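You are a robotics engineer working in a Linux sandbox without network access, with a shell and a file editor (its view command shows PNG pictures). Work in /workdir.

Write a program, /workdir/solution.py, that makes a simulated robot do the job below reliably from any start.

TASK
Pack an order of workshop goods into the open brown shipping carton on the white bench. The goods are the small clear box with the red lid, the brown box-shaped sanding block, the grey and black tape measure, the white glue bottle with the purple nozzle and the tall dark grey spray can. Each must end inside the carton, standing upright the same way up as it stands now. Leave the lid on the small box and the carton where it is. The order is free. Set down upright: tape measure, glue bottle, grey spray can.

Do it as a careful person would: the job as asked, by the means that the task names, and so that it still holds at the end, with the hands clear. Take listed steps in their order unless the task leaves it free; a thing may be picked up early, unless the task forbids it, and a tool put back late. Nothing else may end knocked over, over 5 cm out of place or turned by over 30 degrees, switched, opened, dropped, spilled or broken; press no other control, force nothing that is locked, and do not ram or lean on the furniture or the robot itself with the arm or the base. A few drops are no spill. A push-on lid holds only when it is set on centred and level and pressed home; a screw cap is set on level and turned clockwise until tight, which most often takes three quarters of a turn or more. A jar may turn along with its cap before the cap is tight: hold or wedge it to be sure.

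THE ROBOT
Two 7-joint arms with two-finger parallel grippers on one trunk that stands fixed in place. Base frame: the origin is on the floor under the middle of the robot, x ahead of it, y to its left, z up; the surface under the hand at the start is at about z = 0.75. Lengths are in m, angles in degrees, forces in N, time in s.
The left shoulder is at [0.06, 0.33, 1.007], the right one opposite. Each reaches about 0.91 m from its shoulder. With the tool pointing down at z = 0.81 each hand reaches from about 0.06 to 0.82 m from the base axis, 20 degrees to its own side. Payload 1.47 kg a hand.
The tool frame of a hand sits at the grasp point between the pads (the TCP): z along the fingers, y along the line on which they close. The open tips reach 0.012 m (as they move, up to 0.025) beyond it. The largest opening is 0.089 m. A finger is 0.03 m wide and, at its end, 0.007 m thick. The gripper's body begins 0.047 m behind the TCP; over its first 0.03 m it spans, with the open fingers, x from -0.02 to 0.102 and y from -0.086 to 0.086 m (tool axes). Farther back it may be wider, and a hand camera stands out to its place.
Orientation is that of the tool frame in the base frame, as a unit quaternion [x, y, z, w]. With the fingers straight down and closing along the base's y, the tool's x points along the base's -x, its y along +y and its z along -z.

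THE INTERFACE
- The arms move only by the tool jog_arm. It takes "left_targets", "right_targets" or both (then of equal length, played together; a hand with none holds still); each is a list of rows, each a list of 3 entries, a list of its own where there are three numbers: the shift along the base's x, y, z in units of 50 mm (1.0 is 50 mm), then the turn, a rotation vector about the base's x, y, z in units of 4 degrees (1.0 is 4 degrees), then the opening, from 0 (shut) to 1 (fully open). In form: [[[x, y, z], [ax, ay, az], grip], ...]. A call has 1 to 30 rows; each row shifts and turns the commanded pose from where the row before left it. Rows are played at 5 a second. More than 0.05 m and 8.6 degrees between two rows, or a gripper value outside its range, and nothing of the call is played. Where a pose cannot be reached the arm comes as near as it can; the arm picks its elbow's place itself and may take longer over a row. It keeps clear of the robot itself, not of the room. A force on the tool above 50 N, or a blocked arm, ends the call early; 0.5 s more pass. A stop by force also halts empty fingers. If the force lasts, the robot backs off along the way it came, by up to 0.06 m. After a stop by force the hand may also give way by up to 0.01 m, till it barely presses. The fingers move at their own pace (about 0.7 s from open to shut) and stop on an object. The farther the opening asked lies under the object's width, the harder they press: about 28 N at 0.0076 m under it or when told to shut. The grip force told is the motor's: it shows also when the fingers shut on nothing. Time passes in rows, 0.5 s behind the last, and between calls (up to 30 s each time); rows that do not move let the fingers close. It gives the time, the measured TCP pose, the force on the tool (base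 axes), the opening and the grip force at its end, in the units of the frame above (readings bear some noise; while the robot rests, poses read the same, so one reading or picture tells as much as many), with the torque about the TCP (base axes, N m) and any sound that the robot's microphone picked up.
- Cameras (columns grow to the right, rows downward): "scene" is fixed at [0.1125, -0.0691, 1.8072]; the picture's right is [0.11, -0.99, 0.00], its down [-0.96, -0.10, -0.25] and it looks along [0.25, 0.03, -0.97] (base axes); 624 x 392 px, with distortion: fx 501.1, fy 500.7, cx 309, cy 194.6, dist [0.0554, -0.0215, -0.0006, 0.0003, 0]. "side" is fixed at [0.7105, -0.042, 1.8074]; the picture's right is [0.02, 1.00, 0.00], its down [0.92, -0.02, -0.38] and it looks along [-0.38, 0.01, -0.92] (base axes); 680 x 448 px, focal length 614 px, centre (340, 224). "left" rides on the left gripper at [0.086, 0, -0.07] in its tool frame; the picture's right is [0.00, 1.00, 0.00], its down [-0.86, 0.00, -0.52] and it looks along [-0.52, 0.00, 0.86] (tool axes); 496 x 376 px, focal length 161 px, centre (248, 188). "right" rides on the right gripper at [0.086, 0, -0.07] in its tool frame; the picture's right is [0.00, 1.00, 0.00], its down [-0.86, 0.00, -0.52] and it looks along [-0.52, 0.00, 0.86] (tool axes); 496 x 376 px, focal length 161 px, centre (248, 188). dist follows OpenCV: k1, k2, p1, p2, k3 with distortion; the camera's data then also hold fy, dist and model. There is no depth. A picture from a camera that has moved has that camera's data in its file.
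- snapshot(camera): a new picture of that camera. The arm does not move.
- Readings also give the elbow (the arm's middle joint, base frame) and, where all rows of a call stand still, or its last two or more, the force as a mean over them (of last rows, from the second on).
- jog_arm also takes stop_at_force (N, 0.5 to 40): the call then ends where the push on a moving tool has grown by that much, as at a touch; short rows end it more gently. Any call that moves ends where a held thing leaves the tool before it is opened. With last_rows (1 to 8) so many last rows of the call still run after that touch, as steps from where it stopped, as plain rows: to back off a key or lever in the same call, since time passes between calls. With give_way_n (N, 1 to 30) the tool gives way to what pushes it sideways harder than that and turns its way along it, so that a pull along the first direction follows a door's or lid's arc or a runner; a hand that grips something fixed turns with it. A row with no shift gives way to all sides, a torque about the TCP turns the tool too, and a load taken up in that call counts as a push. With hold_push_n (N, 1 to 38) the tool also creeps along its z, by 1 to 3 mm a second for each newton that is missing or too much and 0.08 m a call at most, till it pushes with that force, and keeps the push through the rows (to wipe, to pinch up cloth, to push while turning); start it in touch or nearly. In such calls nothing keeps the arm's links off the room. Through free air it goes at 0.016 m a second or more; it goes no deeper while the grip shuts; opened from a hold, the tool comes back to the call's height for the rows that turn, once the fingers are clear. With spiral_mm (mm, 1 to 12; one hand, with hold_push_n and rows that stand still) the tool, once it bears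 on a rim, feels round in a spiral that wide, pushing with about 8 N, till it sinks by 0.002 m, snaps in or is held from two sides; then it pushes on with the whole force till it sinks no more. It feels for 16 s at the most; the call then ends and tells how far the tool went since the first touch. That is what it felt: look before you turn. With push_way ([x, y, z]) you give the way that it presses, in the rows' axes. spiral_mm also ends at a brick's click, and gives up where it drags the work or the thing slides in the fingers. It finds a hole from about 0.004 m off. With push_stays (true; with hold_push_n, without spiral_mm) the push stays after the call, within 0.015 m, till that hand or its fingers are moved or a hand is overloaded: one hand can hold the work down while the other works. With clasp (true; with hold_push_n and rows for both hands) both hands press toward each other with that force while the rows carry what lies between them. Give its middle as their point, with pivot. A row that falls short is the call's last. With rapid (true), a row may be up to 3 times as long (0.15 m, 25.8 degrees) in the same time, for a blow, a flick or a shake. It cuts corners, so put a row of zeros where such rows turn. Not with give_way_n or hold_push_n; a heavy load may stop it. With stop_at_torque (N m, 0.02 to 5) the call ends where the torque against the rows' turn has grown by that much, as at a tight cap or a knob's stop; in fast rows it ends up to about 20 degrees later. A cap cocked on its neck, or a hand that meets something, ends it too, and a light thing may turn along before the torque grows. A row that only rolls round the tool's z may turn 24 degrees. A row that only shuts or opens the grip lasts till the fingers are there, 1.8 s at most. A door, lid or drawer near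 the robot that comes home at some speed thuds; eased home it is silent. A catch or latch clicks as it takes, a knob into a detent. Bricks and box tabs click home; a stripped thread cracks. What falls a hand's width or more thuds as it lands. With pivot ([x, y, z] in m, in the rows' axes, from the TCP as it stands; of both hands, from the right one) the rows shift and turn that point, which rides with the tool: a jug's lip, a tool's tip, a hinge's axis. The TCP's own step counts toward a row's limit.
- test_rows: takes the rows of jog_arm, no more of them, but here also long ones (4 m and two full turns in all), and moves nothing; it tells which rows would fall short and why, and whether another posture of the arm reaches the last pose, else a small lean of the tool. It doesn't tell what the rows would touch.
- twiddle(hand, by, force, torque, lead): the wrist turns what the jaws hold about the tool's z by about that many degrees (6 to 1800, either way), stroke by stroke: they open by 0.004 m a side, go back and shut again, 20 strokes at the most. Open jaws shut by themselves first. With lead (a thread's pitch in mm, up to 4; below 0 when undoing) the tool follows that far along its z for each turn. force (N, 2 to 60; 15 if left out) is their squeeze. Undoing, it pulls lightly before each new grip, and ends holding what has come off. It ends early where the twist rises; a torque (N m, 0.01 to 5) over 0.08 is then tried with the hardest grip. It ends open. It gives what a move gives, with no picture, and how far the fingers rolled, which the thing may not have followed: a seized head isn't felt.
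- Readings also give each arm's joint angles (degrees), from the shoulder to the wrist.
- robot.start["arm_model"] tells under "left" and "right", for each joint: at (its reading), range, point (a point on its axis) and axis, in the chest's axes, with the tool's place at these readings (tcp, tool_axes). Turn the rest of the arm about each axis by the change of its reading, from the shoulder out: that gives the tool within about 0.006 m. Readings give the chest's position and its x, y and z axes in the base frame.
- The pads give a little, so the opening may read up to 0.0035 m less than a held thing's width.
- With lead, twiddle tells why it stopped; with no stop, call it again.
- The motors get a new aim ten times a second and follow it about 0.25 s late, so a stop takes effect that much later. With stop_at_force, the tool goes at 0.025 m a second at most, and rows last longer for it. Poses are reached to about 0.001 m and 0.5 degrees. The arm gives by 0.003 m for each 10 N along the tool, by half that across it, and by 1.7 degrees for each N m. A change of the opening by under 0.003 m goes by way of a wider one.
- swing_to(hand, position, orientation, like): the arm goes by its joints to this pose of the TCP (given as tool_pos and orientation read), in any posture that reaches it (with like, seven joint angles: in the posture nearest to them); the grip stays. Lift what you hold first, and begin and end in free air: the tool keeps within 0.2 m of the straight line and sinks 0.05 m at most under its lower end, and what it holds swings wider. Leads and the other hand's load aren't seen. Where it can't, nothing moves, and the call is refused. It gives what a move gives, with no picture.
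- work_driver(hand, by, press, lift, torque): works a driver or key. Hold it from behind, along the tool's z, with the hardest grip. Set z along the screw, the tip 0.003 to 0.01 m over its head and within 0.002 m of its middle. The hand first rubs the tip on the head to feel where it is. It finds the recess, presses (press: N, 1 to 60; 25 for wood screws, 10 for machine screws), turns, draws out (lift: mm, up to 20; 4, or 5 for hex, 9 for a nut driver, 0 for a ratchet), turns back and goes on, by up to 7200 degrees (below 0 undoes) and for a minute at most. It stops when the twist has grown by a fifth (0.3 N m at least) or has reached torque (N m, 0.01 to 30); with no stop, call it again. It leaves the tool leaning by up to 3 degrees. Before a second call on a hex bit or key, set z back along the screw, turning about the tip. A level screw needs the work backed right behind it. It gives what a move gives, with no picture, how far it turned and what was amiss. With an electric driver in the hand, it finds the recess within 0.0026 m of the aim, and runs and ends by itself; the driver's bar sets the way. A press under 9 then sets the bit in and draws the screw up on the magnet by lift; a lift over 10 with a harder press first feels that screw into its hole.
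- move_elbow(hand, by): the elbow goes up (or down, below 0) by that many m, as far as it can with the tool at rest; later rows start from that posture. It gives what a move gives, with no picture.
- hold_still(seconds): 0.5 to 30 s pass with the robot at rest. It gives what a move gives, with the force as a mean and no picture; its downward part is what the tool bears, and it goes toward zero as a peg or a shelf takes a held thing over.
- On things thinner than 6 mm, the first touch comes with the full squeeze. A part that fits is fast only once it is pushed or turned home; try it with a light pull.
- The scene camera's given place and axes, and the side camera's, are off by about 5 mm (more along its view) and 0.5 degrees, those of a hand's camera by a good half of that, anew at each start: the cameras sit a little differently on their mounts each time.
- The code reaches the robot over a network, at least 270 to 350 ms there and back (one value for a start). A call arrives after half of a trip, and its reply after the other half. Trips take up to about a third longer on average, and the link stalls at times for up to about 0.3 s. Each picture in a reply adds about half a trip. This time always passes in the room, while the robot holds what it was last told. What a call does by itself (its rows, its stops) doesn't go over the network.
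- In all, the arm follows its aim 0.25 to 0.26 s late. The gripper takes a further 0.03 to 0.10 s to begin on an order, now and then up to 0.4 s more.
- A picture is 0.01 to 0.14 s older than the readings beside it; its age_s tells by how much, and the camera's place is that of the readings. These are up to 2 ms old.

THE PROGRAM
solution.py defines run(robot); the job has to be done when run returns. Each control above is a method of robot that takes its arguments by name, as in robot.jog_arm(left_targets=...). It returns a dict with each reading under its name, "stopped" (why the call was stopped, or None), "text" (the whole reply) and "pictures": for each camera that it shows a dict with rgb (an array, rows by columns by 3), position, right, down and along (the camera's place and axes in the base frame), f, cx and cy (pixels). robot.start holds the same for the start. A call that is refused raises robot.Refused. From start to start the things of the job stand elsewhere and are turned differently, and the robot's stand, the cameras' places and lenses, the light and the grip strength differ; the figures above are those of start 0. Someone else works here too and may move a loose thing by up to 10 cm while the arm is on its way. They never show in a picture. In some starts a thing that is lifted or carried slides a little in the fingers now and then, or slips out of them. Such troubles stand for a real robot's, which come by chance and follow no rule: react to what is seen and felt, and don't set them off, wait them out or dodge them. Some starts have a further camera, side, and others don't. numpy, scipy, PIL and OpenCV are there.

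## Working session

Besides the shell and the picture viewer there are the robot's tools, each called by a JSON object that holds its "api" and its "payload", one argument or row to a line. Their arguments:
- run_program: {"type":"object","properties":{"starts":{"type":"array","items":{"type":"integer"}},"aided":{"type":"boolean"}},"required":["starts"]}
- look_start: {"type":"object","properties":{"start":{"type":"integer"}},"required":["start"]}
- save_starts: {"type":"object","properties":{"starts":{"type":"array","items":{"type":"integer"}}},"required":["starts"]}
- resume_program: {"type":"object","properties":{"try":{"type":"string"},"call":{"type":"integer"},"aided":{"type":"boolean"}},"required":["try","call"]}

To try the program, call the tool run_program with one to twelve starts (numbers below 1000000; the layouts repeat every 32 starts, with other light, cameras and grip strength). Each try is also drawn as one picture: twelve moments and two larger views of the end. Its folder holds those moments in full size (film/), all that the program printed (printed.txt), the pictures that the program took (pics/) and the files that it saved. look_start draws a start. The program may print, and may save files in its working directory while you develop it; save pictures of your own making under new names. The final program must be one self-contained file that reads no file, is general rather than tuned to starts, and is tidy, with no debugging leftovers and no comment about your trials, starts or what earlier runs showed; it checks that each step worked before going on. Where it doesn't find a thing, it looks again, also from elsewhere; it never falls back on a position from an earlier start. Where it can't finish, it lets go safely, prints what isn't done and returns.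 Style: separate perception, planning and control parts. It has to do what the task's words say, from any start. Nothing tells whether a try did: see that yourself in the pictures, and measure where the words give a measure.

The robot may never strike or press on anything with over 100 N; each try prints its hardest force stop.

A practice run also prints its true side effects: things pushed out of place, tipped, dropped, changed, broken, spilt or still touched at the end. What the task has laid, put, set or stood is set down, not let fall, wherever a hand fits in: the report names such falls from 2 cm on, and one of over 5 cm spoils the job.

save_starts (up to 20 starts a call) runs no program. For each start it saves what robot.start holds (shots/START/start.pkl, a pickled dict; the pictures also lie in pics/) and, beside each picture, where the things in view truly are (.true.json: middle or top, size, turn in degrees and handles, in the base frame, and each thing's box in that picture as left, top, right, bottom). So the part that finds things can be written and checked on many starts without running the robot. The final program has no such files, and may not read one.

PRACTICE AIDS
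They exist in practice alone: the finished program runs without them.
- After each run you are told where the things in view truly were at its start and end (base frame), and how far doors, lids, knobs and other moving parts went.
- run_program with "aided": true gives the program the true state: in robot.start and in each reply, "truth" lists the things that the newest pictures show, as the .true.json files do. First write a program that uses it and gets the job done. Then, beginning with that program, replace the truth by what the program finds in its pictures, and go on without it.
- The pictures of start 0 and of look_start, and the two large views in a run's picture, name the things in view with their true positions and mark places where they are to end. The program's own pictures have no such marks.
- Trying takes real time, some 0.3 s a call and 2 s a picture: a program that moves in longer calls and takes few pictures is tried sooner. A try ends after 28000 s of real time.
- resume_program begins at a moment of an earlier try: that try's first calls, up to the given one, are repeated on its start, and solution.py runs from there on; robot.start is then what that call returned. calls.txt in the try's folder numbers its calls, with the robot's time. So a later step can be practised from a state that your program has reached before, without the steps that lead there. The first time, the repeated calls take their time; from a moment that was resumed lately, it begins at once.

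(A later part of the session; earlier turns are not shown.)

View /workdir/tmp/g.png

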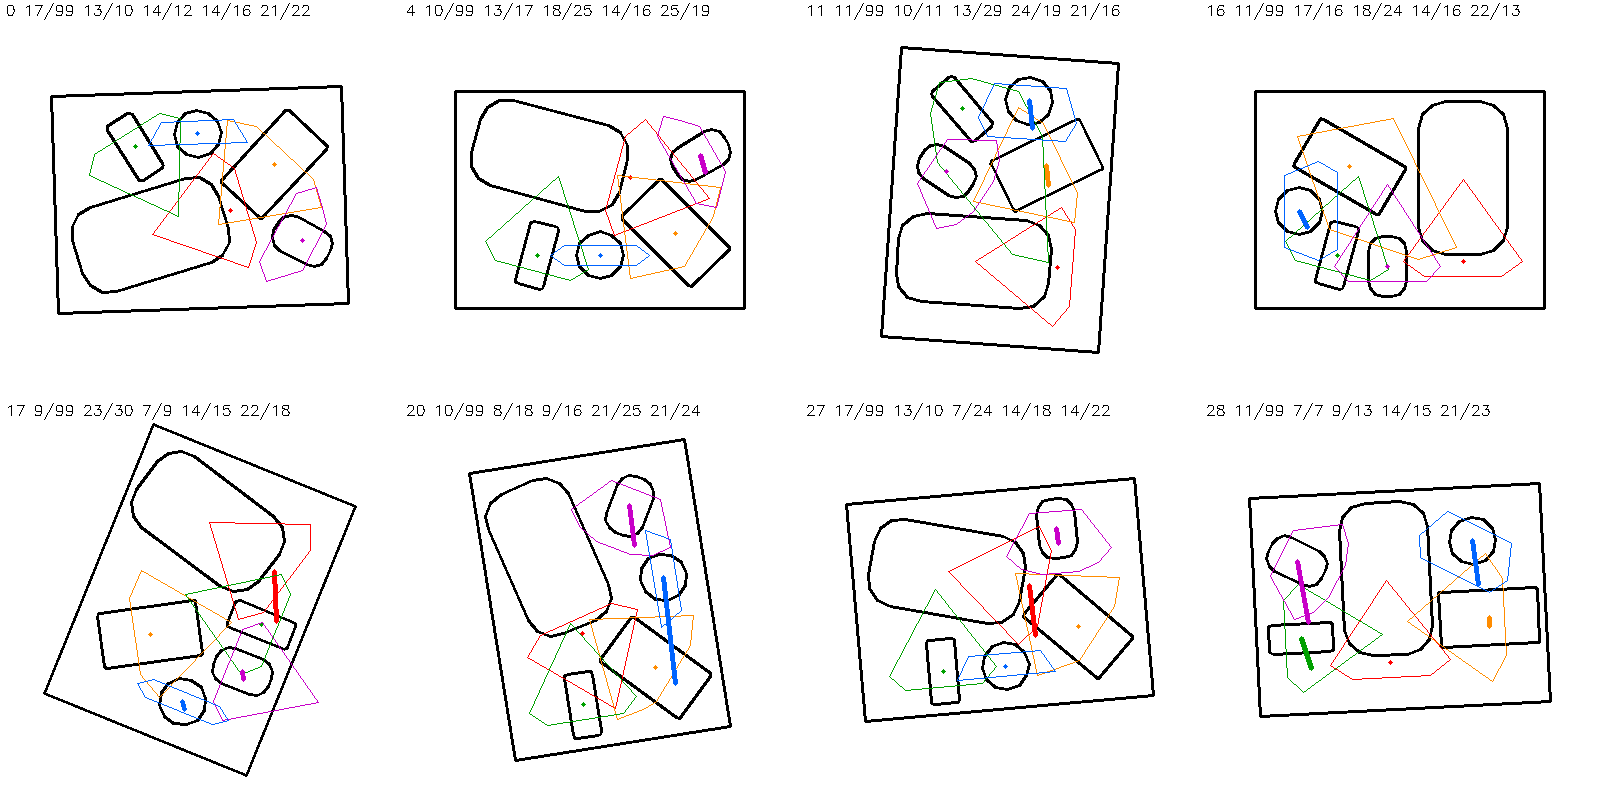

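```bash
cd /workdir; ls -la . src dev tmp; ls runs | tail -20; cat src/10_model.py
```

```text
.:
total 52
drwxr-xr-x  9 agent agent 4096 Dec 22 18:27 .
drwxr-xr-x 22 root  root  4096 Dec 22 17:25 ..
drwxr-xr-x  2 agent agent 4096 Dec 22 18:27 dev
-rw-r--r--  1 agent agent  431 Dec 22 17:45 mont.py
drwxr-xr-x  2 agent agent 4096 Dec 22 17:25 pics
drwxr-xr-x 10 agent agent 4096 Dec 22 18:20 runs
drwxr-xr-x 33 agent agent 4096 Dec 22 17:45 shots
-rw-r--r--  1 agent agent 5425 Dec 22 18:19 solution.py
drwxr-xr-x  2 agent agent 4096 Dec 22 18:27 src
drwxr-xr-x  3 agent agent 4096 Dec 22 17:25 start0
-rw-r--r--  1 agent agent  731 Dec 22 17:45 tab.py
drwxr-xr-x  2 agent agent 4096 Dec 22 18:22 tmp

dev:
total 56
drwxr-xr-x 2 agent agent 4096 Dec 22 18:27 .
drwxr-xr-x 9 agent agent 4096 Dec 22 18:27 ..
-rw-r--r-- 1 agent agent 1141 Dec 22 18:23 cam.py
-rw-r--r-- 1 agent agent  761 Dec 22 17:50 e1.py
-rw-r--r-- 1 agent agent  567 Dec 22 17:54 e2.py
-rw-r--r-- 1 agent agent 1223 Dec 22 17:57 e3.py
-rw-r--r-- 1 agent agent 1390 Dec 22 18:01 e4.py
-rw-r--r-- 1 agent agent  814 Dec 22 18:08 e5.py
-rw-r--r-- 1 agent agent 1537 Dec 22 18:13 e6.py
-rw-r--r-- 1 agent agent 1295 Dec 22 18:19 e7.py
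-rw-r--r-- 1 agent agent  578 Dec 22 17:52 grid.py
-rw-r--r-- 1 agent agent 1534 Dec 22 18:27 tplan.py
-rw-r--r-- 1 agent agent 4130 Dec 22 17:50 xlib.py

src:
total 32
drwxr-xr-x 2 agent agent  4096 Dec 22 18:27 .
drwxr-xr-x 9 agent agent  4096 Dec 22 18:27 ..
-rw-r--r-- 1 agent agent 11230 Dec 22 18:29 10_model.py
-rw-r--r-- 1 agent agent 10254 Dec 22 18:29 30_plan.py

tmp:
total 14580
drwxr-xr-x 2 agent agent    4096 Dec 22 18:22 .
drwxr-xr-x 9 agent agent    4096 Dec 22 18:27 ..
-rw-r--r-- 1 agent agent   95693 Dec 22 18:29 g.png
-rw-r--r-- 1 agent agent 1733537 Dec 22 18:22 g2.png
-rw-r--r-- 1 agent agent 4515577 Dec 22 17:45 m1.png
-rw-r--r-- 1 agent agent 4475296 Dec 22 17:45 m2.png
-rw-r--r-- 1 agent agent 2461168 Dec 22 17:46 m3.png
-rw-r--r-- 1 agent agent 1622641 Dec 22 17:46 m4.png
-rw-r--r-- 1 agent agent    1369 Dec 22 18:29 t.py
003_start0
004_start27
005_start28
006_start28
007_start28
008_start31
009_start31
010_start0
"""Pack five workshop goods upright into the open carton.

Parts: models (things and robot), perception (shapes fitted to pictures), planning (grips, places
and paths with clearance), control (guarded motions) and the job that ties them together.
Lengths are in m and angles in radians, all in the robot's base frame.
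"""
from dataclasses import dataclass, replace

import cv2
import numpy as np
from scipy.spatial.transform import Rotation

# ======================================================================================
# Models
# ======================================================================================

BENCH_Z = 0.75
HANDS = ("left", "right")
MAX_OPENING = 0.089
UP = np.array([0.0, 0.0, 1.0])


def rot_z(angle):
    c, s = np.cos(angle), np.sin(angle)
    o = np.zeros_like(c)
    return np.stack([np.stack([c, -s, o], -1), np.stack([s, c, o], -1), np.stack([o, o, o + 1], -1)], -2)


def rot_y(angle):
    c, s = np.cos(angle), np.sin(angle)
    o = np.zeros_like(c)
    return np.stack([np.stack([c, o, s], -1), np.stack([o, o + 1, o], -1), np.stack([-s, o, c], -1)], -2)


def unit(v):
    return v / np.maximum(np.linalg.norm(v, axis=-1, keepdims=True), 1e-9)


def dot(a, b):
    return (a * b).sum(-1)


def wrap(angle, period=2 * np.pi):
    return (angle + period / 2) % period - period / 2


def ring(half_x, half_y, radius, z, per_corner=4):
    """Points round a level rectangle with rounded corners."""
    points = []
    for k, (sx, sy) in enumerate([(1, 1), (-1, 1), (-1, -1), (1, -1)]):
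        for a in np.linspace(k * np.pi / 2, (k + 1) * np.pi / 2, per_corner):
            points.append([sx * (half_x - radius) + radius * np.cos(a),
                           sy * (half_y - radius) + radius * np.sin(a), z])
    return np.array(points)


@dataclass(frozen=True)
class Prism:
    """An upright prism with rounded edges in a thing's own frame (origin: the middle of its foot)."""
    half_x: float
    half_y: float
    radius: float
    bottom: float
    top: float

    def side_distance(self, p):
        qx = np.abs(p[..., 0]) - (self.half_x - self.radius)
        qy = np.abs(p[..., 1]) - (self.half_y - self.radius)
        return np.hypot(np.maximum(qx, 0), np.maximum(qy, 0)) + np.minimum(np.maximum(qx, qy), 0) - self.radius

    def capped(self, side, p):
        cap = np.maximum(p[..., 2] - self.top, self.bottom - p[..., 2])
        return np.hypot(np.maximum(side, 0), np.maximum(cap, 0)) + np.minimum(np.maximum(side, cap), 0)

    def distance(self, p):
        return self.capped(self.side_distance(p), p)

    def balls(self, size=0.008):
        """Balls (x, y, z, radius) that line the prism's sides."""
        size = min(size, self.half_y, (self.top - self.bottom) / 2)
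        levels = np.linspace(self.bottom + size, self.top - size, int((self.top - self.bottom) / 0.05) + 2)
        outline = ring(self.half_x - size, self.half_y - size, max(self.radius - size, 0), 0, 3)
        outline = np.unique(np.vstack([outline, (outline + np.roll(outline, 1, 0))[::3] / 2]).round(4), axis=0)
        return np.array([[x, y, z, size] for z in levels for x, y, _ in outline])


class CartonWalls(Prism):
    """The walls round a carton's inside; the flaps hang down outside and flare."""

    def distance(self, p):
        thickness = np.clip(0.007 + 0.15 * (self.top - p[..., 2]), 0.007, 0.025)
        inside = self.side_distance(p)
        return self.capped(np.maximum(-inside, inside - thickness), p)


@dataclass(frozen=True)
class Grip:
    """How the hand holds a thing, in that thing's own frame."""
    point: tuple       # the TCP
    heading: float     # where the tool's x (the camera's side) points, seen from above
    lean: float        # how far the fingers lean from straight down toward that heading
    width: float       # what lies between the pads
    opening: float     # the opening on the way there
    push: tuple = (0.0, 0.0, 0.0)  # how far the closing fingers shift the thing
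    askew: float = 0.0             # how far they turn it
    cost: float = 0.0              # how much clearance a plainer grip is worth


@dataclass(frozen=True)
class Kind:
    label: str
    solids: tuple
    grips: tuple = ()

    @property
    def height(self):
        return max(s.top for s in self.solids)

    def balls(self):
        return np.vstack([s.balls() for s in self.solids])


def grips(z, width, opening, headings, leans, shifts=(0,), skews=(0,)):
    return tuple(Grip((shift, 0.0, z), np.radians(heading), np.radians(lean), width, opening, askew=np.radians(skew),
                      cost=0.00005 * lean + 0.25 * abs(shift) + 0.0004 * abs(skew))
                 for skew in skews for shift in shifts for lean in leans for heading in headings)


# The box's lid is wider than the hand opens, so it is held by the latch tab at one of its ends:
# the closing fingers slide along the lid's corners until they lie on the tab's two edges.
TAB_GRIPS = tuple(Grip((end * 0.088, 0.0, 0.06), heading, 0.0, 0.05, MAX_OPENING, (-end * 0.005, 0.0, 0.0))
                  for end in (1, -1) for heading in (0.0, np.pi))
ALL_ROUND = range(0, 360, 15)

KINDS = {
    "box": Kind("small box with the red lid", (Prism(0.085, 0.049, 0.03, 0, 0.068),), TAB_GRIPS),
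    "block": Kind("sanding block", (Prism(0.055, 0.031, 0.003, 0, 0.03),),
                  grips(0.028, 0.062, MAX_OPENING, (0, 180), (0, 15), (0, -0.025, 0.025), (0, -12, 12))),
    "tape": Kind("tape measure", (Prism(0.036, 0.016, 0.004, 0, 0.067),),
                 grips(0.048, 0.032, 0.06, (0, 180), (0, 15, 30), (0, -0.015, 0.015), (0, -20, 20))),
    "glue": Kind("glue bottle", (Prism(0.033, 0.021, 0.016, 0, 0.118), Prism(0.015, 0.015, 0.015, 0.118, 0.175)),
                 grips(0.155, 0.03, 0.064, ALL_ROUND, (0, 15, 30))),
    "can": Kind("spray can", (Prism(0.026, 0.026, 0.026, 0, 0.215),),
                grips(0.182, 0.052, 0.085, ALL_ROUND, (0, 15, 30))),
    "carton": Kind("carton", (CartonWalls(0.161, 0.121, 0.0, 0, 0.22),)),
}
GOODS = ("box", "block", "tape", "glue", "can")  # low things first: the hand then passes over them
CARTON_FLOOR = 0.006


@dataclass(frozen=True, eq=False)
class Thing:
    """A thing at a place: the origin and the axes of its own frame."""
    name: str
    origin: np.ndarray
    axes: np.ndarray

    @property
    def kind(self):
        return KINDS[self.name]

    @property
    def yaw(self):
        return np.arctan2(self.axes[1, 0], self.axes[0, 0])

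    @property
    def middle(self):
        return self.to_world(UP * self.kind.height / 2)

    @property
    def upright(self):
        return self.axes[2, 2] > 0.97

    def to_world(self, points):
        return np.asarray(points) @ self.axes.T + self.origin

    def to_own(self, points):
        return (points - self.origin) @ self.axes

    def distance(self, points):
        own = self.to_own(points)
        return np.min([s.distance(own) for s in self.kind.solids], axis=0)


def standing(name, x, y, z, yaw):
    return Thing(name, np.array([x, y, z], float), rot_z(yaw))


def lies_in(carton, points):
    return carton.kind.solids[0].side_distance(carton.to_own(points)) < 0


# A tool pose is an array (x, y, z, heading, lean): the fingers always close on a level line.

def tool_axes(poses):
    poses = np.asarray(poses)
    return rot_z(poses[..., 3]) @ rot_y(-poses[..., 4]) @ np.diag([1.0, -1.0, -1.0])


def finger_reach(opening):
    """How far the fingertips stand beyond the TCP; they swing on an arc."""
    return np.sqrt(0.055 ** 2 - (opening / 2 - 0.009) ** 2) - 0.03


def hand_balls(opening):
    """Balls (x, y, z, radius) that cover the gripper and its camera, in the tool frame."""
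    tip, half = finger_reach(opening), opening / 2
    balls = [[0.091, 0, -0.08, 0.022], [0.062, 0, -0.107, 0.01], [0, 0, -0.07, 0.027],
             [0, 0, -0.17, 0.04], [0, 0, -0.21, 0.04], [0, 0, -0.25, 0.04]]
    for s in (1, -1):
        knuckle = np.array([0, s * (half + 0.006), tip - 0.047, 0.013])
        joint = np.array([0, s * (0.04 + 0.38 * opening), tip - 0.076, 0.013])
        balls += [knuckle, (knuckle + joint) / 2, joint, [0, s * 0.026, -0.07, 0.027], [0, s * 0.02, -0.1, 0.033],
                  [0, s * 0.012, -0.135, 0.038], [0, s * 0.047, -0.163, 0.012]]
        for x in (-1, 1):
            balls += [[x * 0.011, s * (half + 0.004), tip - 0.004, 0.004],
                      [x * 0.009, s * (half + 0.006), tip - 0.022, 0.006], [x * 0.017, s * 0.043, -0.055, 0.009]]
    return np.array(balls)


class ArmModel:
    """Kinematics of one arm with its elbow upright over the line from shoulder to wrist."""

    def __init__(self, start, hand):
        model = start["arm_model"][hand]
        chest_axes, chest = np.array(start["chest axes"]), np.array(start["chest position"])
        self.points = np.array(model["point"] + [model["tcp"]]) @ chest_axes + chest
        self.joint_axes = unit(np.array(model["axis"]) @ chest_axes)
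        self.read_at = np.radians(model["at"])
        self.limits = np.radians(model["range"])
        self.sign = np.sign(self.joint_axes[0, 2])
        straight = self.joint_points(np.zeros(7))
        self.shoulder = straight[1]
        self.upper, self.fore, self.hand = np.diff(straight[[1, 3, 5, 7]], axis=0)[:, [0, 2]]
        self.span = np.hypot(*self.upper) + np.hypot(*self.fore)

    def joint_points(self, joints):
        """A point on each joint's axis, and the TCP."""
        points, axes = self.points.copy(), self.joint_axes.copy()
        for i, turn in enumerate(joints - self.read_at):
            rotation = Rotation.from_rotvec(axes[i] * turn)
            points[i:] = rotation.apply(points[i:] - points[i]) + points[i]
            axes[i:] = rotation.apply(axes[i:])
        return points

    def solve(self, poses):
        """For tool poses: the joint angles, the wrist's place and the forearm's direction."""
        axes = tool_axes(poses)
        x, z = axes[..., 0], axes[..., 2]
        behind = poses[..., :3] - self.hand[1] * z - self.shoulder
        a, b = np.hypot(*self.upper), np.hypot(*self.fore)
        forearm = unit(behind * [1, 1, 0])
        for _ in range(5):
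            outward = unit(forearm - dot(forearm, z)[..., None] * z)
            wrist = behind + self.hand[0] * outward
            reach = np.clip(np.linalg.norm(wrist, axis=-1), 0.1, self.span - 1e-6)
            azimuth = np.arctan2(wrist[..., 1], wrist[..., 0])
            slope = np.arctan2(np.hypot(wrist[..., 0], wrist[..., 1]), wrist[..., 2])
            pitch = slope - np.arccos((a * a + reach ** 2 - b * b) / (2 * a * reach)) - np.arctan2(*self.upper)
            fore_pitch = slope + np.arccos((b * b + reach ** 2 - a * a) / (2 * b * reach)) - np.arctan2(*self.fore)
            frame = rot_z(azimuth) @ rot_y(fore_pitch)
            forearm = frame[..., 2]
        joints = np.stack([self.sign * azimuth, pitch, 0 * pitch, fore_pitch - pitch,
                           self.sign * np.arctan2(dot(z, frame[..., 1]), dot(z, frame[..., 0])),
                           np.arccos(np.clip(dot(z, forearm), -1, 1)),
                           self.sign * np.arctan2(dot(x, np.cross(z, outward)), dot(x, outward))], -1)
        return joints, wrist + self.shoulder, forearm
```

```bash
cd /workdir; cat src/30_plan.py; cat dev/tplan.py; cat dev/xlib.py; cat dev/cam.py
```

```text
# ======================================================================================
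# Planning
# ======================================================================================

TRAVEL_Z = BENCH_Z + 0.25   # what travels keeps above this, over the carton and the can
STRETCH_SPARE = 0.014       # the arm never straightens by more than its span less this
AMPLE = 0.025               # more clearance than this is no better
LEAST = 0.003               # less clearance than this is not tried
COLUMN_STEPS = np.array([0.0, 0.12, 0.3, 0.5, 0.7, 0.86, 1.0])


@dataclass(frozen=True, eq=False)
class Move:
    """The hand's way between travel height (last pose) and a thing at rest (first pose)."""
    hand: str
    thing: Thing
    grip: Grip
    column: np.ndarray
    room: float


def grip_pose(thing, grip):
    return np.r_[thing.to_world(grip.point), thing.yaw + grip.heading + grip.askew, grip.lean]


def in_hand(name, grip):
    """The held thing in the tool frame."""
    axes = tool_axes([0, 0, 0, grip.heading, grip.lean]).T
    return Thing(name, axes @ np.subtract(grip.push, grip.point), axes)


def carried(held, pose):
    axes = tool_axes(pose)
    return Thing(held.name, axes @ held.origin + pose[:3], axes @ held.axes)


def release_opening(grip):
    return min(grip.width + 0.02, MAX_OPENING)


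def place_balls(poses, balls):
    centres = np.einsum("...ij,kj->...ki", tool_axes(poses), balls[:, :3]) + poses[..., None, :3]
    return np.concatenate([centres, np.broadcast_to(balls[:, 3:], centres.shape[:-1] + (1,))], -1)


def load_balls(held):
    balls = held.kind.balls()
    return np.c_[held.to_world(balls[:, :3]), balls[:, 3]]


def room_for(balls, obstacles):
    """The least distance of each set of balls (last two axes) from the obstacles."""
    room = np.full(balls.shape[:-2], 1.0)
    for obstacle in obstacles:
        room = np.minimum(room, (obstacle.distance(balls[..., :3]) - balls[..., 3]).min(-1))
    return room


class Planner:
    def __init__(self, arms):
        self.arms = arms

    def within_reach(self, hand, poses):
        """The poses, drawn in toward the shoulder as far as the arm needs at their height."""
        arm, poses = self.arms[hand], poses.copy()
        for _ in range(3):
            wrist = arm.solve(poses)[1] - arm.shoulder
            allowed = np.sqrt(np.maximum((arm.span - STRETCH_SPARE) ** 2 - wrist[..., 2] ** 2, 0))
            excess = np.maximum(np.hypot(wrist[..., 0], wrist[..., 1]) - allowed, 0)
            poses[..., :2] -= excess[..., None] * unit(wrist[..., :2])
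        return poses

    def arm_balls(self, hand, poses, opening):
        """Balls over hand, wrist and forearm, and whether the arm takes these poses with ease."""
        arm = self.arms[hand]
        joints, wrist, forearm = arm.solve(poses)
        across = unit(np.cross(forearm, tool_axes(poses)[..., 2]))
        links = [(wrist, 0.043), (wrist + 0.045 * across, 0.04), (wrist - 0.045 * across, 0.04),
                 (0.5 * (wrist + poses[..., :3] - 0.19 * tool_axes(poses)[..., 2]), 0.04)]
        links += [(wrist - back * forearm, 0.048) for back in (0.05, 0.1, 0.15, 0.2)]
        links = np.stack([np.concatenate([c, np.full(c.shape[:-1] + (1,), r)], -1) for c, r in links], -2)
        balls = np.concatenate([place_balls(poses, hand_balls(opening)), links], -2)
        spare = np.radians(8)
        easy = ((joints > arm.limits[:, 0] + spare) & (joints < arm.limits[:, 1] - spare)).all(-1)
        easy &= (joints[..., 3] < np.radians(168)) & (joints[..., 5] > np.radians(15))
        easy &= np.abs(joints[..., 4]) < np.radians(100)
        easy &= np.linalg.norm(wrist - arm.shoulder, axis=-1) < arm.span - STRETCH_SPARE + 0.003
        easy &= (balls[..., :-4, 0] - balls[..., :-4, 3]).min(-1) > arm.shoulder[0] + 0.075
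        return balls, easy

    def columns(self, hand, poses, held):
        """Ways up from these poses to where the held thing is at travel height."""
        load = place_balls(poses, load_balls(held))
        rise = TRAVEL_Z - (load[..., 2] - load[..., 3]).min(-1)
        columns = np.repeat(poses[:, None], len(COLUMN_STEPS), 1)
        columns[..., 2] += rise[:, None] * COLUMN_STEPS
        columns[:, 2:] = self.within_reach(hand, columns[:, 2:])
        return columns

    def swept(self, hand, columns, held, opening):
        """For each column: the balls that arm and load sweep, and whether the arm can follow it."""
        balls, easy = self.arm_balls(hand, columns, opening)
        balls = np.concatenate([balls, place_balls(columns, load_balls(held))], -2)
        return balls.reshape(len(columns), -1, 4).astype(np.float32), easy.all(-1)

    def picks(self, hand, thing, obstacles):
        """The ways to pick a thing up, the best first."""
        moves = []
        for grip in thing.kind.grips:
            held = in_hand(thing.name, grip)
            column = self.columns(hand, grip_pose(thing, grip)[None], held)
            balls, easy = self.swept(hand, column, held, grip.opening)
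            room = min(room_for(balls, obstacles)[0], AMPLE)
            if easy[0] and room > LEAST:
                moves.append(Move(hand, thing, grip, column[0], room))
        return sorted(moves, key=lambda m: -pick_merit(m))

    def places(self, hand, name, grip, spots, obstacles):
        """The ways to stand a held thing on spots (x, y, z, yaw), with the balls that each sweeps."""
        held = in_hand(name, grip)
        offset = rot_z(spots[:, 3]) @ np.subtract(grip.point, grip.push)
        poses = np.c_[spots[:, :3] + offset, spots[:, 3] + grip.heading, np.full(len(spots), grip.lean)]
        balls, easy = self.swept(hand, poses[:, None], held, release_opening(grip))
        keep = easy & (room_for(balls, obstacles) > LEAST)
        if not keep.any():
            return []
        columns = self.columns(hand, poses[keep], held)
        balls, easy = self.swept(hand, columns, held, release_opening(grip))
        rooms = np.minimum(room_for(balls, obstacles), AMPLE)
        return [(Move(hand, standing(name, *spot), grip, column, room), swept)
                for spot, column, room, swept, ok in zip(spots[keep], columns, rooms, balls, easy)
                if ok and room > LEAST]

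    def carton_places(self, hand, name, grips, carton, obstacles, count=160):
        """A varied choice of ways to stand a thing in the carton."""
        walls = carton.kind.solids[0]
        xs, ys, turns = np.meshgrid(np.linspace(-1, 1, 19) * (walls.half_x - 0.035),
                                    np.linspace(-1, 1, 15) * (walls.half_y - 0.035),
                                    np.radians(range(0, 360, 30 if name in ("glue", "can") else 15)))
        feet = carton.to_world(np.c_[xs.ravel(), ys.ravel(), np.full(xs.size, CARTON_FLOOR)])
        found = []
        for grip in grips:
            spots = np.c_[feet, carton.yaw + turns.ravel() - grip.heading]
            found += self.places(hand, name, grip, spots, [carton] + obstacles)
        found.sort(key=lambda f: -place_merit(f[0]))
        for cell in (0.016, 0.024, 0.032, 0.045, 0.06):
            varied = {}
            for move, swept in found:
                turn = 0 if name in ("glue", "can") else round(2 * wrap(move.thing.yaw - carton.yaw, np.pi))
                varied.setdefault((*np.round(move.thing.origin[:2] / cell), turn), (move, swept))
            if len(varied) <= count:
                break
        return list(varied.values())

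    def packing(self, hand, choices, carton, obstacles, beam=400):
        """Places for things, in order, so that each one and the hand keep clear of the earlier ones.

        choices is a list of (name, grips). If not all fit, as many as do are returned.
        """
        options = []
        plans, merits = np.zeros((1, 0), int), np.zeros((1, 0))
        for name, grips in choices:
            found = self.carton_places(hand, name, grips, carton, obstacles)
            if not found:
                break
            swept = np.array([balls for _, balls in found])
            rooms = np.tile([move.room for move, _ in found], (len(plans), 1))
            for earlier, chosen in zip(options, plans.T):
                low = swept[:, (swept[..., 2] - swept[..., 3]).min(0) < BENCH_Z + earlier[0].thing.kind.height + 0.04]
                gaps = {i: room_for(low, [earlier[i].thing]) for i in set(chosen)}
                rooms = np.minimum(rooms, [gaps[i] for i in chosen])
            merit = rooms + [place_merit(move) - move.room for move, _ in found]
            total = merits.sum(1)[:, None] + merit + 3 * np.minimum(merits.min(1, initial=1)[:, None], merit)
            total = np.where(rooms > LEAST, total, -np.inf)
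            total += np.random.default_rng(0).uniform(0, 0.002, total.shape)
            best = np.argsort(-total, axis=None)[:beam]
            rows, columns = np.unravel_index(best[np.isfinite(total.ravel()[best])], total.shape)
            if not len(rows):
                break
            options.append([move for move, _ in found])
            plans, merits = np.c_[plans[rows], columns], np.c_[merits[rows], merit[rows, columns]]
        return [option[i] for option, i in zip(options, plans[0])]

    def route(self, hand, start, goal):
        """Poses from start to goal, level at the greater height, turning the way the wrist allows."""
        arm, best = self.arms[hand], None
        for extra in (0, -2 * np.pi, 2 * np.pi):
            end = np.r_[goal[:3], start[3] + wrap(goal[3] - start[3]) + extra, goal[4]]
            poses = np.linspace(start, end, 25)
            poses[1:-1] = self.within_reach(hand, poses[1:-1])
            roll = np.abs(np.unwrap(arm.solve(poses)[0][:, 6])).max()
            if best is None or roll < best[0] - 0.1:
                best = roll, poses
        return best[1]


def pick_merit(move):
    """Clearance, less a little for a leaning hand, a slanted lift or the camera on the far side."""
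    slant = np.linalg.norm(move.column[-1, :2] - move.column[0, :2])
    return move.room - move.grip.cost - 0.03 * slant - 0.001 * np.cos(move.column[0, 3])


def place_merit(move):
    slant = np.linalg.norm(move.column[-1, :2] - move.column[0, :2])
    return move.room - move.grip.cost - 0.03 * slant
import pickle,json,glob,time,sys
for f in ('10_model','30_plan'): exec(open(f'/workdir/src/{f}.py').read())
NM={'peg box':'box','sanding block':'block','tape measure':'tape','glue bottle':'glue','grey primer can':'can','carton':'carton','lid':'box'}
def truth(s):
    W={}
    for f in glob.glob(f'/workdir/shots/{s}/pics/*.true.json'):
        for t in json.load(open(f))['things']:
            if t['name'] in NM:
                c=t.get('centre',t.get('top'));W[NM[t['name']]]=standing(NM[t['name']],c[0],c[1],0.75,np.radians(t['yaw']))
    return W
def classes(gs):
    d={}
    for g in gs: d.setdefault((round(g.lean,3),tuple(np.round(rot_z(-g.heading)@np.array(g.point),4)+0)),g)
    return list(d.values())
if __name__=='__main__':
  for s in sys.argv[1:]:
    st=pickle.load(open(f'/workdir/shots/{s}/start.pkl','rb'));W=truth(s)
    P=Planner({h:ArmModel(st,h) for h in HANDS});t0=time.time()
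    ch=[];rem=list(GOODS);txt=''
    for n in GOODS:
        rem.remove(n)
        pk=P.picks('right',W[n],[W[k] for k in rem]+[W['carton']])
        txt+=f' {n}:{len(pk)}'+(f'({pk[0].room*1000:.0f})' if pk else '')
        ch.append((n,classes([m.grip for m in pk] or KINDS[n].grips)))
    pl=P.packing('right',ch,W['carton'],[])
    print(s,txt,'|',[(f'{m.room*1000:.0f}',int(np.degrees(m.grip.lean))) for m in pl],
      [round(1000*room_for(P.swept('right',m.column[None],in_hand(m.thing.name,m.grip),release_opening(m.grip))[0],[k.thing for k in pl[:i]])[0]) for i,m in enumerate(pl)][1:],'%.1fs'%(time.time()-t0),flush=True)
import numpy as np, cv2, json, time
from scipy.spatial.transform import Rotation as Rot
np.set_printoptions(precision=4,suppress=True,linewidth=200)
def frame(z,x):
    z=np.array(z,float);z/=np.linalg.norm(z);x=np.array(x,float);x-=z*(x@z);x/=np.linalg.norm(x)
    return np.column_stack([x,np.cross(z,x),z])
def down(yaw):
    return Rot.from_euler('z',yaw,degrees=True).as_matrix()@np.diag([-1.,1,-1])
class B:
    def __init__(s,robot):
        s.r=robot;s.last=robot.start;s.grip={h:min(1,robot.start[h+'_width']/0.0889) for h in('left','right')}
        s.truth={}
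        s.upd(robot.start)
    def upd(s,r):
        if 'left_tool_pos' in r: s.last=r
        for t in r.get('truth',[]) or []:
            if isinstance(t,dict): s.truth[t['name']]=t
        return r
    def pose(s,h): return np.array(s.last[h+'_tool_pos']),Rot.from_quat(s.last[h+'_orientation']).as_matrix()
    def plan(s,h,p,R):
        p0,R0=s.pose(h)
        d=np.zeros(3) if p is None else np.array(p)-p0
        w=np.zeros(3) if R is None else Rot.from_matrix(R@R0.T).as_rotvec(degrees=True)
        return d,w
    def go(s,h,p=None,R=None,g=None,step=0.04,ang=7,**kw):
        return s.go2({h:(p,R,g)},step,ang,**kw)
    def go2(s,T,step=0.04,ang=7,n=1,**kw):
        P={h:s.plan(h,p,R) for h,(p,R,g) in T.items()}
        for h,(p,R,g) in T.items():
            if g is not None: s.grip[h]=g
        for d,w in P.values(): n=max(n,int(np.ceil(np.linalg.norm(d)/step)),int(np.ceil(np.linalg.norm(w)/ang)))
        k=n
        while k>0:
            m=min(k,30);k-=m
            r=s.upd(s.r.jog_arm(**{h+'_targets':[[(d/n/0.05).tolist(),(w/n/4).tolist(),float(s.grip[h])]]*m for h,(d,w) in P.items()},**kw))
            if r['stopped']: print('STOP',r['stopped']);break
        for h,(p,R,g) in T.items():
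            d,w=s.plan(h,p,R)
            print(h,'at',np.array(r[h+'_tool_pos']),'err %.4f %.1f'%(np.linalg.norm(d),np.linalg.norm(w)),'w',r[h+'_width'],'gf',r[h+'_gripper_force'],'F',r[h+'_force'],'T',r[h+'_wrist_torque'])
        return r
    def snap(s,c): return s.upd(s.r.snapshot(camera=c))

def rodr(a,t):
    K=np.array([[0,-a[2],a[1]],[a[2],0,-a[0]],[-a[1],a[0],0]])
    return np.eye(3)+np.sin(t)*K+(1-np.cos(t))*K@K
class Kin:
    def __init__(s,start,h):
        m=start['arm_model'][h];C=np.array(start['chest axes']).T;c=np.array(start['chest position'])
        s.q0=np.radians(m['at']);s.lim=np.radians(m['range'])
        s.P=np.array(m['point'])@C.T+c;s.A=np.array(m['axis'])@C.T;s.A/=np.linalg.norm(s.A,axis=1)[:,None]
        s.t=C@np.array(m['tcp'])+c;s.R=C@np.array(m['tool_axes']).T
    def fk(s,q):
        R=np.eye(3);t=np.zeros(3);P=[];A=[]
        for i in range(7):
            P.append(R@s.P[i]+t);A.append(R@s.A[i])
            Q=rodr(s.A[i],q[i]-s.q0[i]);t=t+R@(s.P[i]-Q@s.P[i]);R=R@Q
        return R@s.t+t,R@s.R,np.array(P),np.array(A)
    def ik(s,p,R,q,pref=None):
        q=np.array(q,float)
        for it in range(100):
            t,Rc,P,A=s.fk(q)
            e=np.r_[p-t,0.3*Rot.from_matrix(R@Rc.T).as_rotvec()]
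            J=np.vstack([np.cross(A,t-P).T,0.3*A.T])
            Ji=J.T@np.linalg.inv(J@J.T+1e-4*np.eye(6))
            dq=Ji@e
            if it<70: dq+=(np.eye(7)-Ji@J)@(-0.5*q*np.array([0,0,1,0,1,0,0]))
            q=np.clip(q+dq*min(1,0.4/max(1e-9,np.abs(dq).max())),s.lim[:,0],s.lim[:,1])
        return q,np.linalg.norm(e)
    def solve(s,p,R):
        best=None
        for j7 in (-2.5,0,2.5):
            az=np.arctan2(p[1]-s.P[0][1],p[0]-s.P[0][0])*s.A[0][2]
            q,e=s.ik(np.array(p),R,[az,0,0,1.3,0,1.3,j7])
            c=e*1000+abs(q[2])+abs(q[4])
            if best is None or c<best[0]: best=(c,q,e)
        return best[1],best[2]
def swing(b,h,p,R):
    q,e=Kin(b.r.start,h).solve(p,R) if 'arm_model' in b.r.start else KIN[h].solve(p,R)
    print('swing',h,np.degrees(q).round(),e)
    try:
        r=b.upd(b.r.swing_to(hand=h,position=list(map(float,p)),orientation=Rot.from_matrix(R).as_quat().tolist(),like=np.degrees(q).tolist()))
        print(' ->',r['stopped'],r[h+'_joint angles'],r[h+'_tool_pos'],r['time'])
    except b.r.Refused as ex: print('REFUSED',ex)
import json,cv2,numpy as np
def load(f):
    c=json.load(open(f[:-4]+'.json'));c['rgb']=cv2.imread(f)[:,:,::-1].copy();return c
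def proj(c,P):
    d=np.asarray(P,float)-np.array(c['position']);z=d@np.array(c['along']);x=d@np.array(c['right'])/z;y=d@np.array(c['down'])/z
    if 'dist' in c:
        k1,k2,p1,p2,k3=c['dist'];r=x*x+y*y;k=1+k1*r+k2*r*r+k3*r**3
        x,y=x*k+2*p1*x*y+p2*(r+2*x*x),y*k+p1*(r+2*y*y)+2*p2*x*y
    return np.stack([c['f']*x+c['cx'],c.get('fy',c['f'])*y+c['cy']],-1)
def rect(c,o,u,v,ur,vr,res=0.0004,grid=0.02):
    U,V=np.meshgrid(np.arange(*ur,res),np.arange(vr[1],vr[0],-res))
    P=np.array(o)+U[...,None]*np.array(u)+V[...,None]*np.array(v);m=(proj(c,P)-0.5).astype(np.float32)
    im=cv2.remap(c['rgb'][:,:,::-1].copy(),m[...,0],m[...,1],cv2.INTER_CUBIC);o2=im.copy()
    for a in np.arange(np.ceil(ur[0]/grid)*grid,ur[1],grid): x=int((a-ur[0])/res);cv2.line(o2,(x,0),(x,2000),(0,255,0),1)
    for a in np.arange(np.ceil(vr[0]/grid)*grid,vr[1],grid): y=int((vr[1]-a)/res);cv2.line(o2,(0,y),(2000,y),(0,255,0),1);cv2.putText(im,'%.2f'%a,(0,y),0,0.4,(0,0,255),1)
    return cv2.addWeighted(im,0.65,o2,0.35,0)
```

View /workdir/start0/pics/000_side.png

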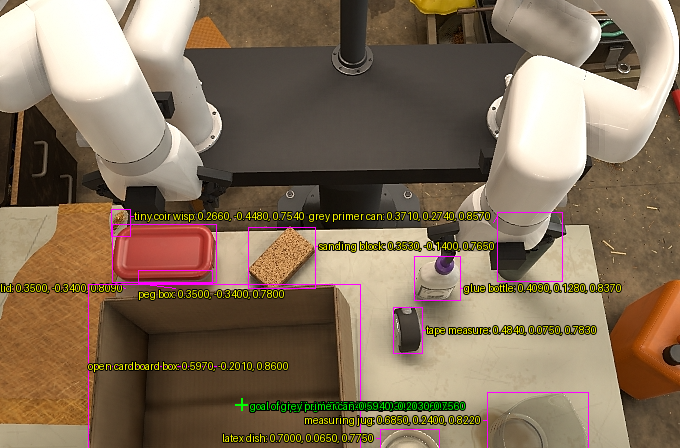

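```bash
cd /workdir; python3 dev/tplan.py 0 1 3 4 5 6 7 8 9 10 11 12 13 15 16 17 18 19 20 21 22 23 24 25 26 27 28 29 30 31 46; cat shots/0/pics/000_side.true.json | head -c 3000
```

```text
0  box:4(25) block:28(25) tape:31(22) glue:62(25) can:44(25) | [('18', 0), ('8', 0), ('15', 0), ('20', 0), ('23', 14)] [18, 14, 22, 29] 6.5s
1  box:4(25) block:27(25) tape:26(25) glue:24(25) can:10(25) | [('18', 0), ('17', 0), ('10', 0), ('24', 29), ('13', 14)] [16, 10, 29, 15] 5.3s
3  box:4(25) block:14(25) tape:49(25) glue:0 can:65(25) | [('7', 0), ('17', 14), ('18', 0), ('25', 0), ('25', 29)] [22, 25, 13, 27] 6.1s
4  box:4(25) block:9(25) tape:2(9) glue:0 can:64(25) | [('10', 0), ('17', 0), ('23', 0), ('14', 29), ('25', 0)] [16, 24, 14, 18] 4.5s
5  box:4(25) block:20(25) tape:54(25) glue:54(25) can:50(25) | [('10', 0), ('14', 0), ('22', 0), ('17', 29), ('18', 0)] [18, 22, 20, 19] 6.0s
6  box:4(19) block:14(25) tape:36(25) glue:0 can:47(25) | [('9', 0), ('14', 0), ('25', 0), ('16', 14), ('18', 0)] [32, 19, 16, 17] 6.2s
7  box:4(20) block:35(25) tape:34(25) glue:4(25) can:62(25) | [('9', 0), ('24', 0), ('16', 29), ('16', 29), ('25', 0)] [28, 19, 12, 21] 6.6s
8  box:4(25) block:7(18) tape:34(25) glue:7(25) can:66(25) | [('9', 0), ('18', 14), ('23', 0), ('20', 29), ('10', 0)] [33, 29, 18, 19] 5.2s
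9  box:4(25) block:11(25) tape:41(25) glue:40(25) can:10(25) | [('10', 0), ('13', 0), ('10', 0), ('16', 29), ('25', 29)] [18, 11, 16, 25] 5.4s
10  box:4(25) block:20(22) tape:22(25) glue:16(25) can:65(25) | [('10', 0), ('17', 14), ('23', 0), ('25', 29), ('24', 0)] [22, 17, 20, 19] 6.1s
11  box:4(25) block:16(9) tape:45(25) glue:57(25) can:65(25) | [('9', 0), ('25', 14), ('21', 29), ('21', 0), ('16', 0)] [26, 24, 18, 17] 6.1s
12  box:4(25) block:36(20) tape:23(25) glue:8(25) can:60(25) | [('9', 0), ('25', 0), ('9', 0), ('14', 29), ('25', 0)] [28, 9, 20, 19] 5.5s
13  box:4(25) block:27(25) tape:26(25) glue:18(25) can:58(25) | [('9', 0), ('20', 0), ('10', 0), ('14', 14), ('25', 14)] [34, 11, 16, 25] 5.7s
15  box:4(25) block:13(16) tape:12(22) glue:52(25) can:66(25) | [('9', 0), ('17', 14), ('22', 0), ('10', 14), ('24', 0)] [33, 20, 14, 21] 5.9s
16  box:4(25) block:16(16) tape:27(25) glue:14(25) can:9(25) | [('10', 0), ('17', 0), ('13', 0), ('25', 29), ('24', 14)] [15, 13, 19, 22] 5.3s
17  box:4(18) block:36(25) tape:54(25) glue:4(25) can:62(25) | [('18', 0), ('17', 0), ('15', 0), ('16', 29), ('21', 29)] [9, 13, 15, 24] 4.4s
18  box:4(23) block:18(25) tape:54(25) glue:14(25) can:7(25) | [('9', 0), ('25', 0), ('24', 29), ('25', 29), ('21', 29)] [22, 15, 11, 16] 4.8s
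19  box:4(25) block:8(25) tape:44(25) glue:10(25) can:57(25) | [('10', 0), ('12', 0), ('15', 0), ('25', 29), ('22', 29)] [12, 19, 25, 16] 5.4s
20  box:4(25) block:17(16) tape:0 glue:52(25) can:11(25) | [('9', 0), ('18', 14), ('22', 29), ('22', 14), ('24', 29)] [14, 31, 19, 13] 5.0s
21  box:4(25) block:0 tape:20(25) glue:62(25) can:6(25) | [('10', 0), ('17', 0), ('23', 0), ('14', 0), ('21', 29)] [16, 20, 18, 17] 5.9s
22  box:4(25) block:9(19) tape:14(25) glue:59(25) can:5(25) | [('18', 0), ('14', 0), ('10', 0), ('24', 29), ('20', 29)] [11, 10, 27, 20] 5.9s
23  box:4(20) block:6(24) tape:19(25) glue:4(25) can:64(25) | [('9', 0), ('24', 0), ('24', 29), ('19', 29), ('10', 29)] [18, 23, 14, 13] 5.8s
24  box:4(23) block:5(25) tape:0 glue:6(25) can:39(25) | [('10', 0), ('17', 0), ('23', 0), ('25', 29), ('18', 0)] [15, 20, 15, 19] 5.8s
25  box:2(24) block:0 tape:31(25) glue:7(25) can:11(25) | [('9', 0), ('17', 14), ('25', 0), ('14', 29), ('25', 14)] [46, 17, 12, 24] 6.4s
26  box:4(25) block:9(19) tape:27(21) glue:53(25) can:65(25) | [('10', 0), ('17', 0), ('10', 0), ('14', 29), ('25', 0)] [18, 11, 27, 23] 6.3s
27  box:4(25) block:36(25) tape:44(25) glue:6(25) can:61(25) | [('18', 0), ('14', 0), ('11', 0), ('25', 29), ('15', 14)] [18, 20, 21, 15] 4.3s
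28  box:4(25) block:36(25) tape:44(25) glue:59(25) can:62(25) | [('11', 0), ('8', 0), ('9', 0), ('14', 29), ('21', 29)] [8, 13, 20, 24] 4.9s
29  box:4(25) block:31(25) tape:23(25) glue:4(25) can:49(25) | [('10', 0), ('8', 0), ('24', 0), ('21', 29), ('25', 0)] [11, 17, 19, 29] 6.2s
30  box:4(25) block:18(25) tape:17(25) glue:24(25) can:65(25) | [('10', 0), ('14', 0), ('9', 0), ('25', 29), ('22', 29)] [18, 11, 32, 24] 5.8s
31  box:4(25) block:36(25) tape:24(25) glue:53(25) can:5(25) | [('9', 0), ('18', 14), ('14', 14), ('14', 14), ('25', 29)] [25, 16, 14, 21] 5.3s
46  box:4(21) block:26(25) tape:41(25) glue:59(25) can:44(25) | [('9', 0), ('21', 0), ('21', 29), ('25', 0), ('22', 14)] [26, 22, 18, 19] 6.7s
{"time_s": 0.0, "things": [{"name": "peg box", "centre": [0.35, -0.34, 0.78], "size": [0.162, 0.09, 0.061], "yaw": -90.0, "tilt": 0, "foot_top_z": [0.75, 0.811], "box": [138, 270, 212, 283]}, {"name": "carton", "top": [0.594, -0.203, 0.756], "size": [0.321, 0.241], "yaw": 92.0}, {"name": "sanding block", "centre": [0.353, -0.14, 0.765], "size": [0.11, 0.062, 0.03], "yaw": 138.0, "tilt": 0, "foot_top_z": [0.75, 0.78], "box": [248, 227, 315, 288]}, {"name": "tape measure", "centre": [0.484, 0.075, 0.783], "size": [0.072, 0.032, 0.067], "yaw": -174.0, "tilt": 1, "foot_top_z": [0.75, 0.817], "box": [393, 307, 422, 353]}, {"name": "glue bottle", "centre": [0.409, 0.128, 0.837], "size": [0.066, 0.042, 0.175], "yaw": -90.0, "tilt": 0, "foot_top_z": [0.75, 0.925], "box": [414, 256, 460, 300]}, {"name": "grey primer can", "centre": [0.371, 0.274, 0.857], "size": [0.052, 0.052, 0.215], "yaw": 56.0, "tilt": 0, "foot_top_z": [0.75, 0.965], "box": [497, 212, 562, 281]}, {"name": "lid", "centre": [0.35, -0.34, 0.809], "size": [0.17, 0.098, 0.017], "yaw": -90.0, "tilt": 0, "foot_top_z":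 [0.801, 0.818], "box": [112, 224, 216, 282]}, {"name": "open cardboard box", "centre": [0.597, -0.201, 0.86], "size": [0.368, 0.287, 0.22], "yaw": 92.0, "tilt": 0, "foot_top_z": [0.75, 0.97], "box": [88, 284, 360, 448]}, {"name": "measuring jug", "centre": [0.685, 0.24, 0.822], "size": [0.173, 0.12, 0.145], "yaw": -30.0, "tilt": 0, "foot_top_z": [0.75, 0.895], "handles": [[0.755, 0.2, 0.83]], "box": [487, 392, 588, 448]}, {"name": "latex dish", "centre": [0.7, 0.065, 0.775], "size": [0.104, 0.101, 0.051], "yaw": -90.0, "tilt": 0, "foot_top_z": [0.75, 0.801], "box": [380, 429, 439, 448]}, {"name": "tiny coir wisp", "centre": [0.266, -0.448, 0.754], "corners": [[0.279, -0.45, 0.75], [0.254, -0.443, 0.756], [0.254, -0.446, 0.758], [0.274, -0.454, 0.755]], "top_z": 0.758, "box": [111, 209, 130, 236]}]}
```

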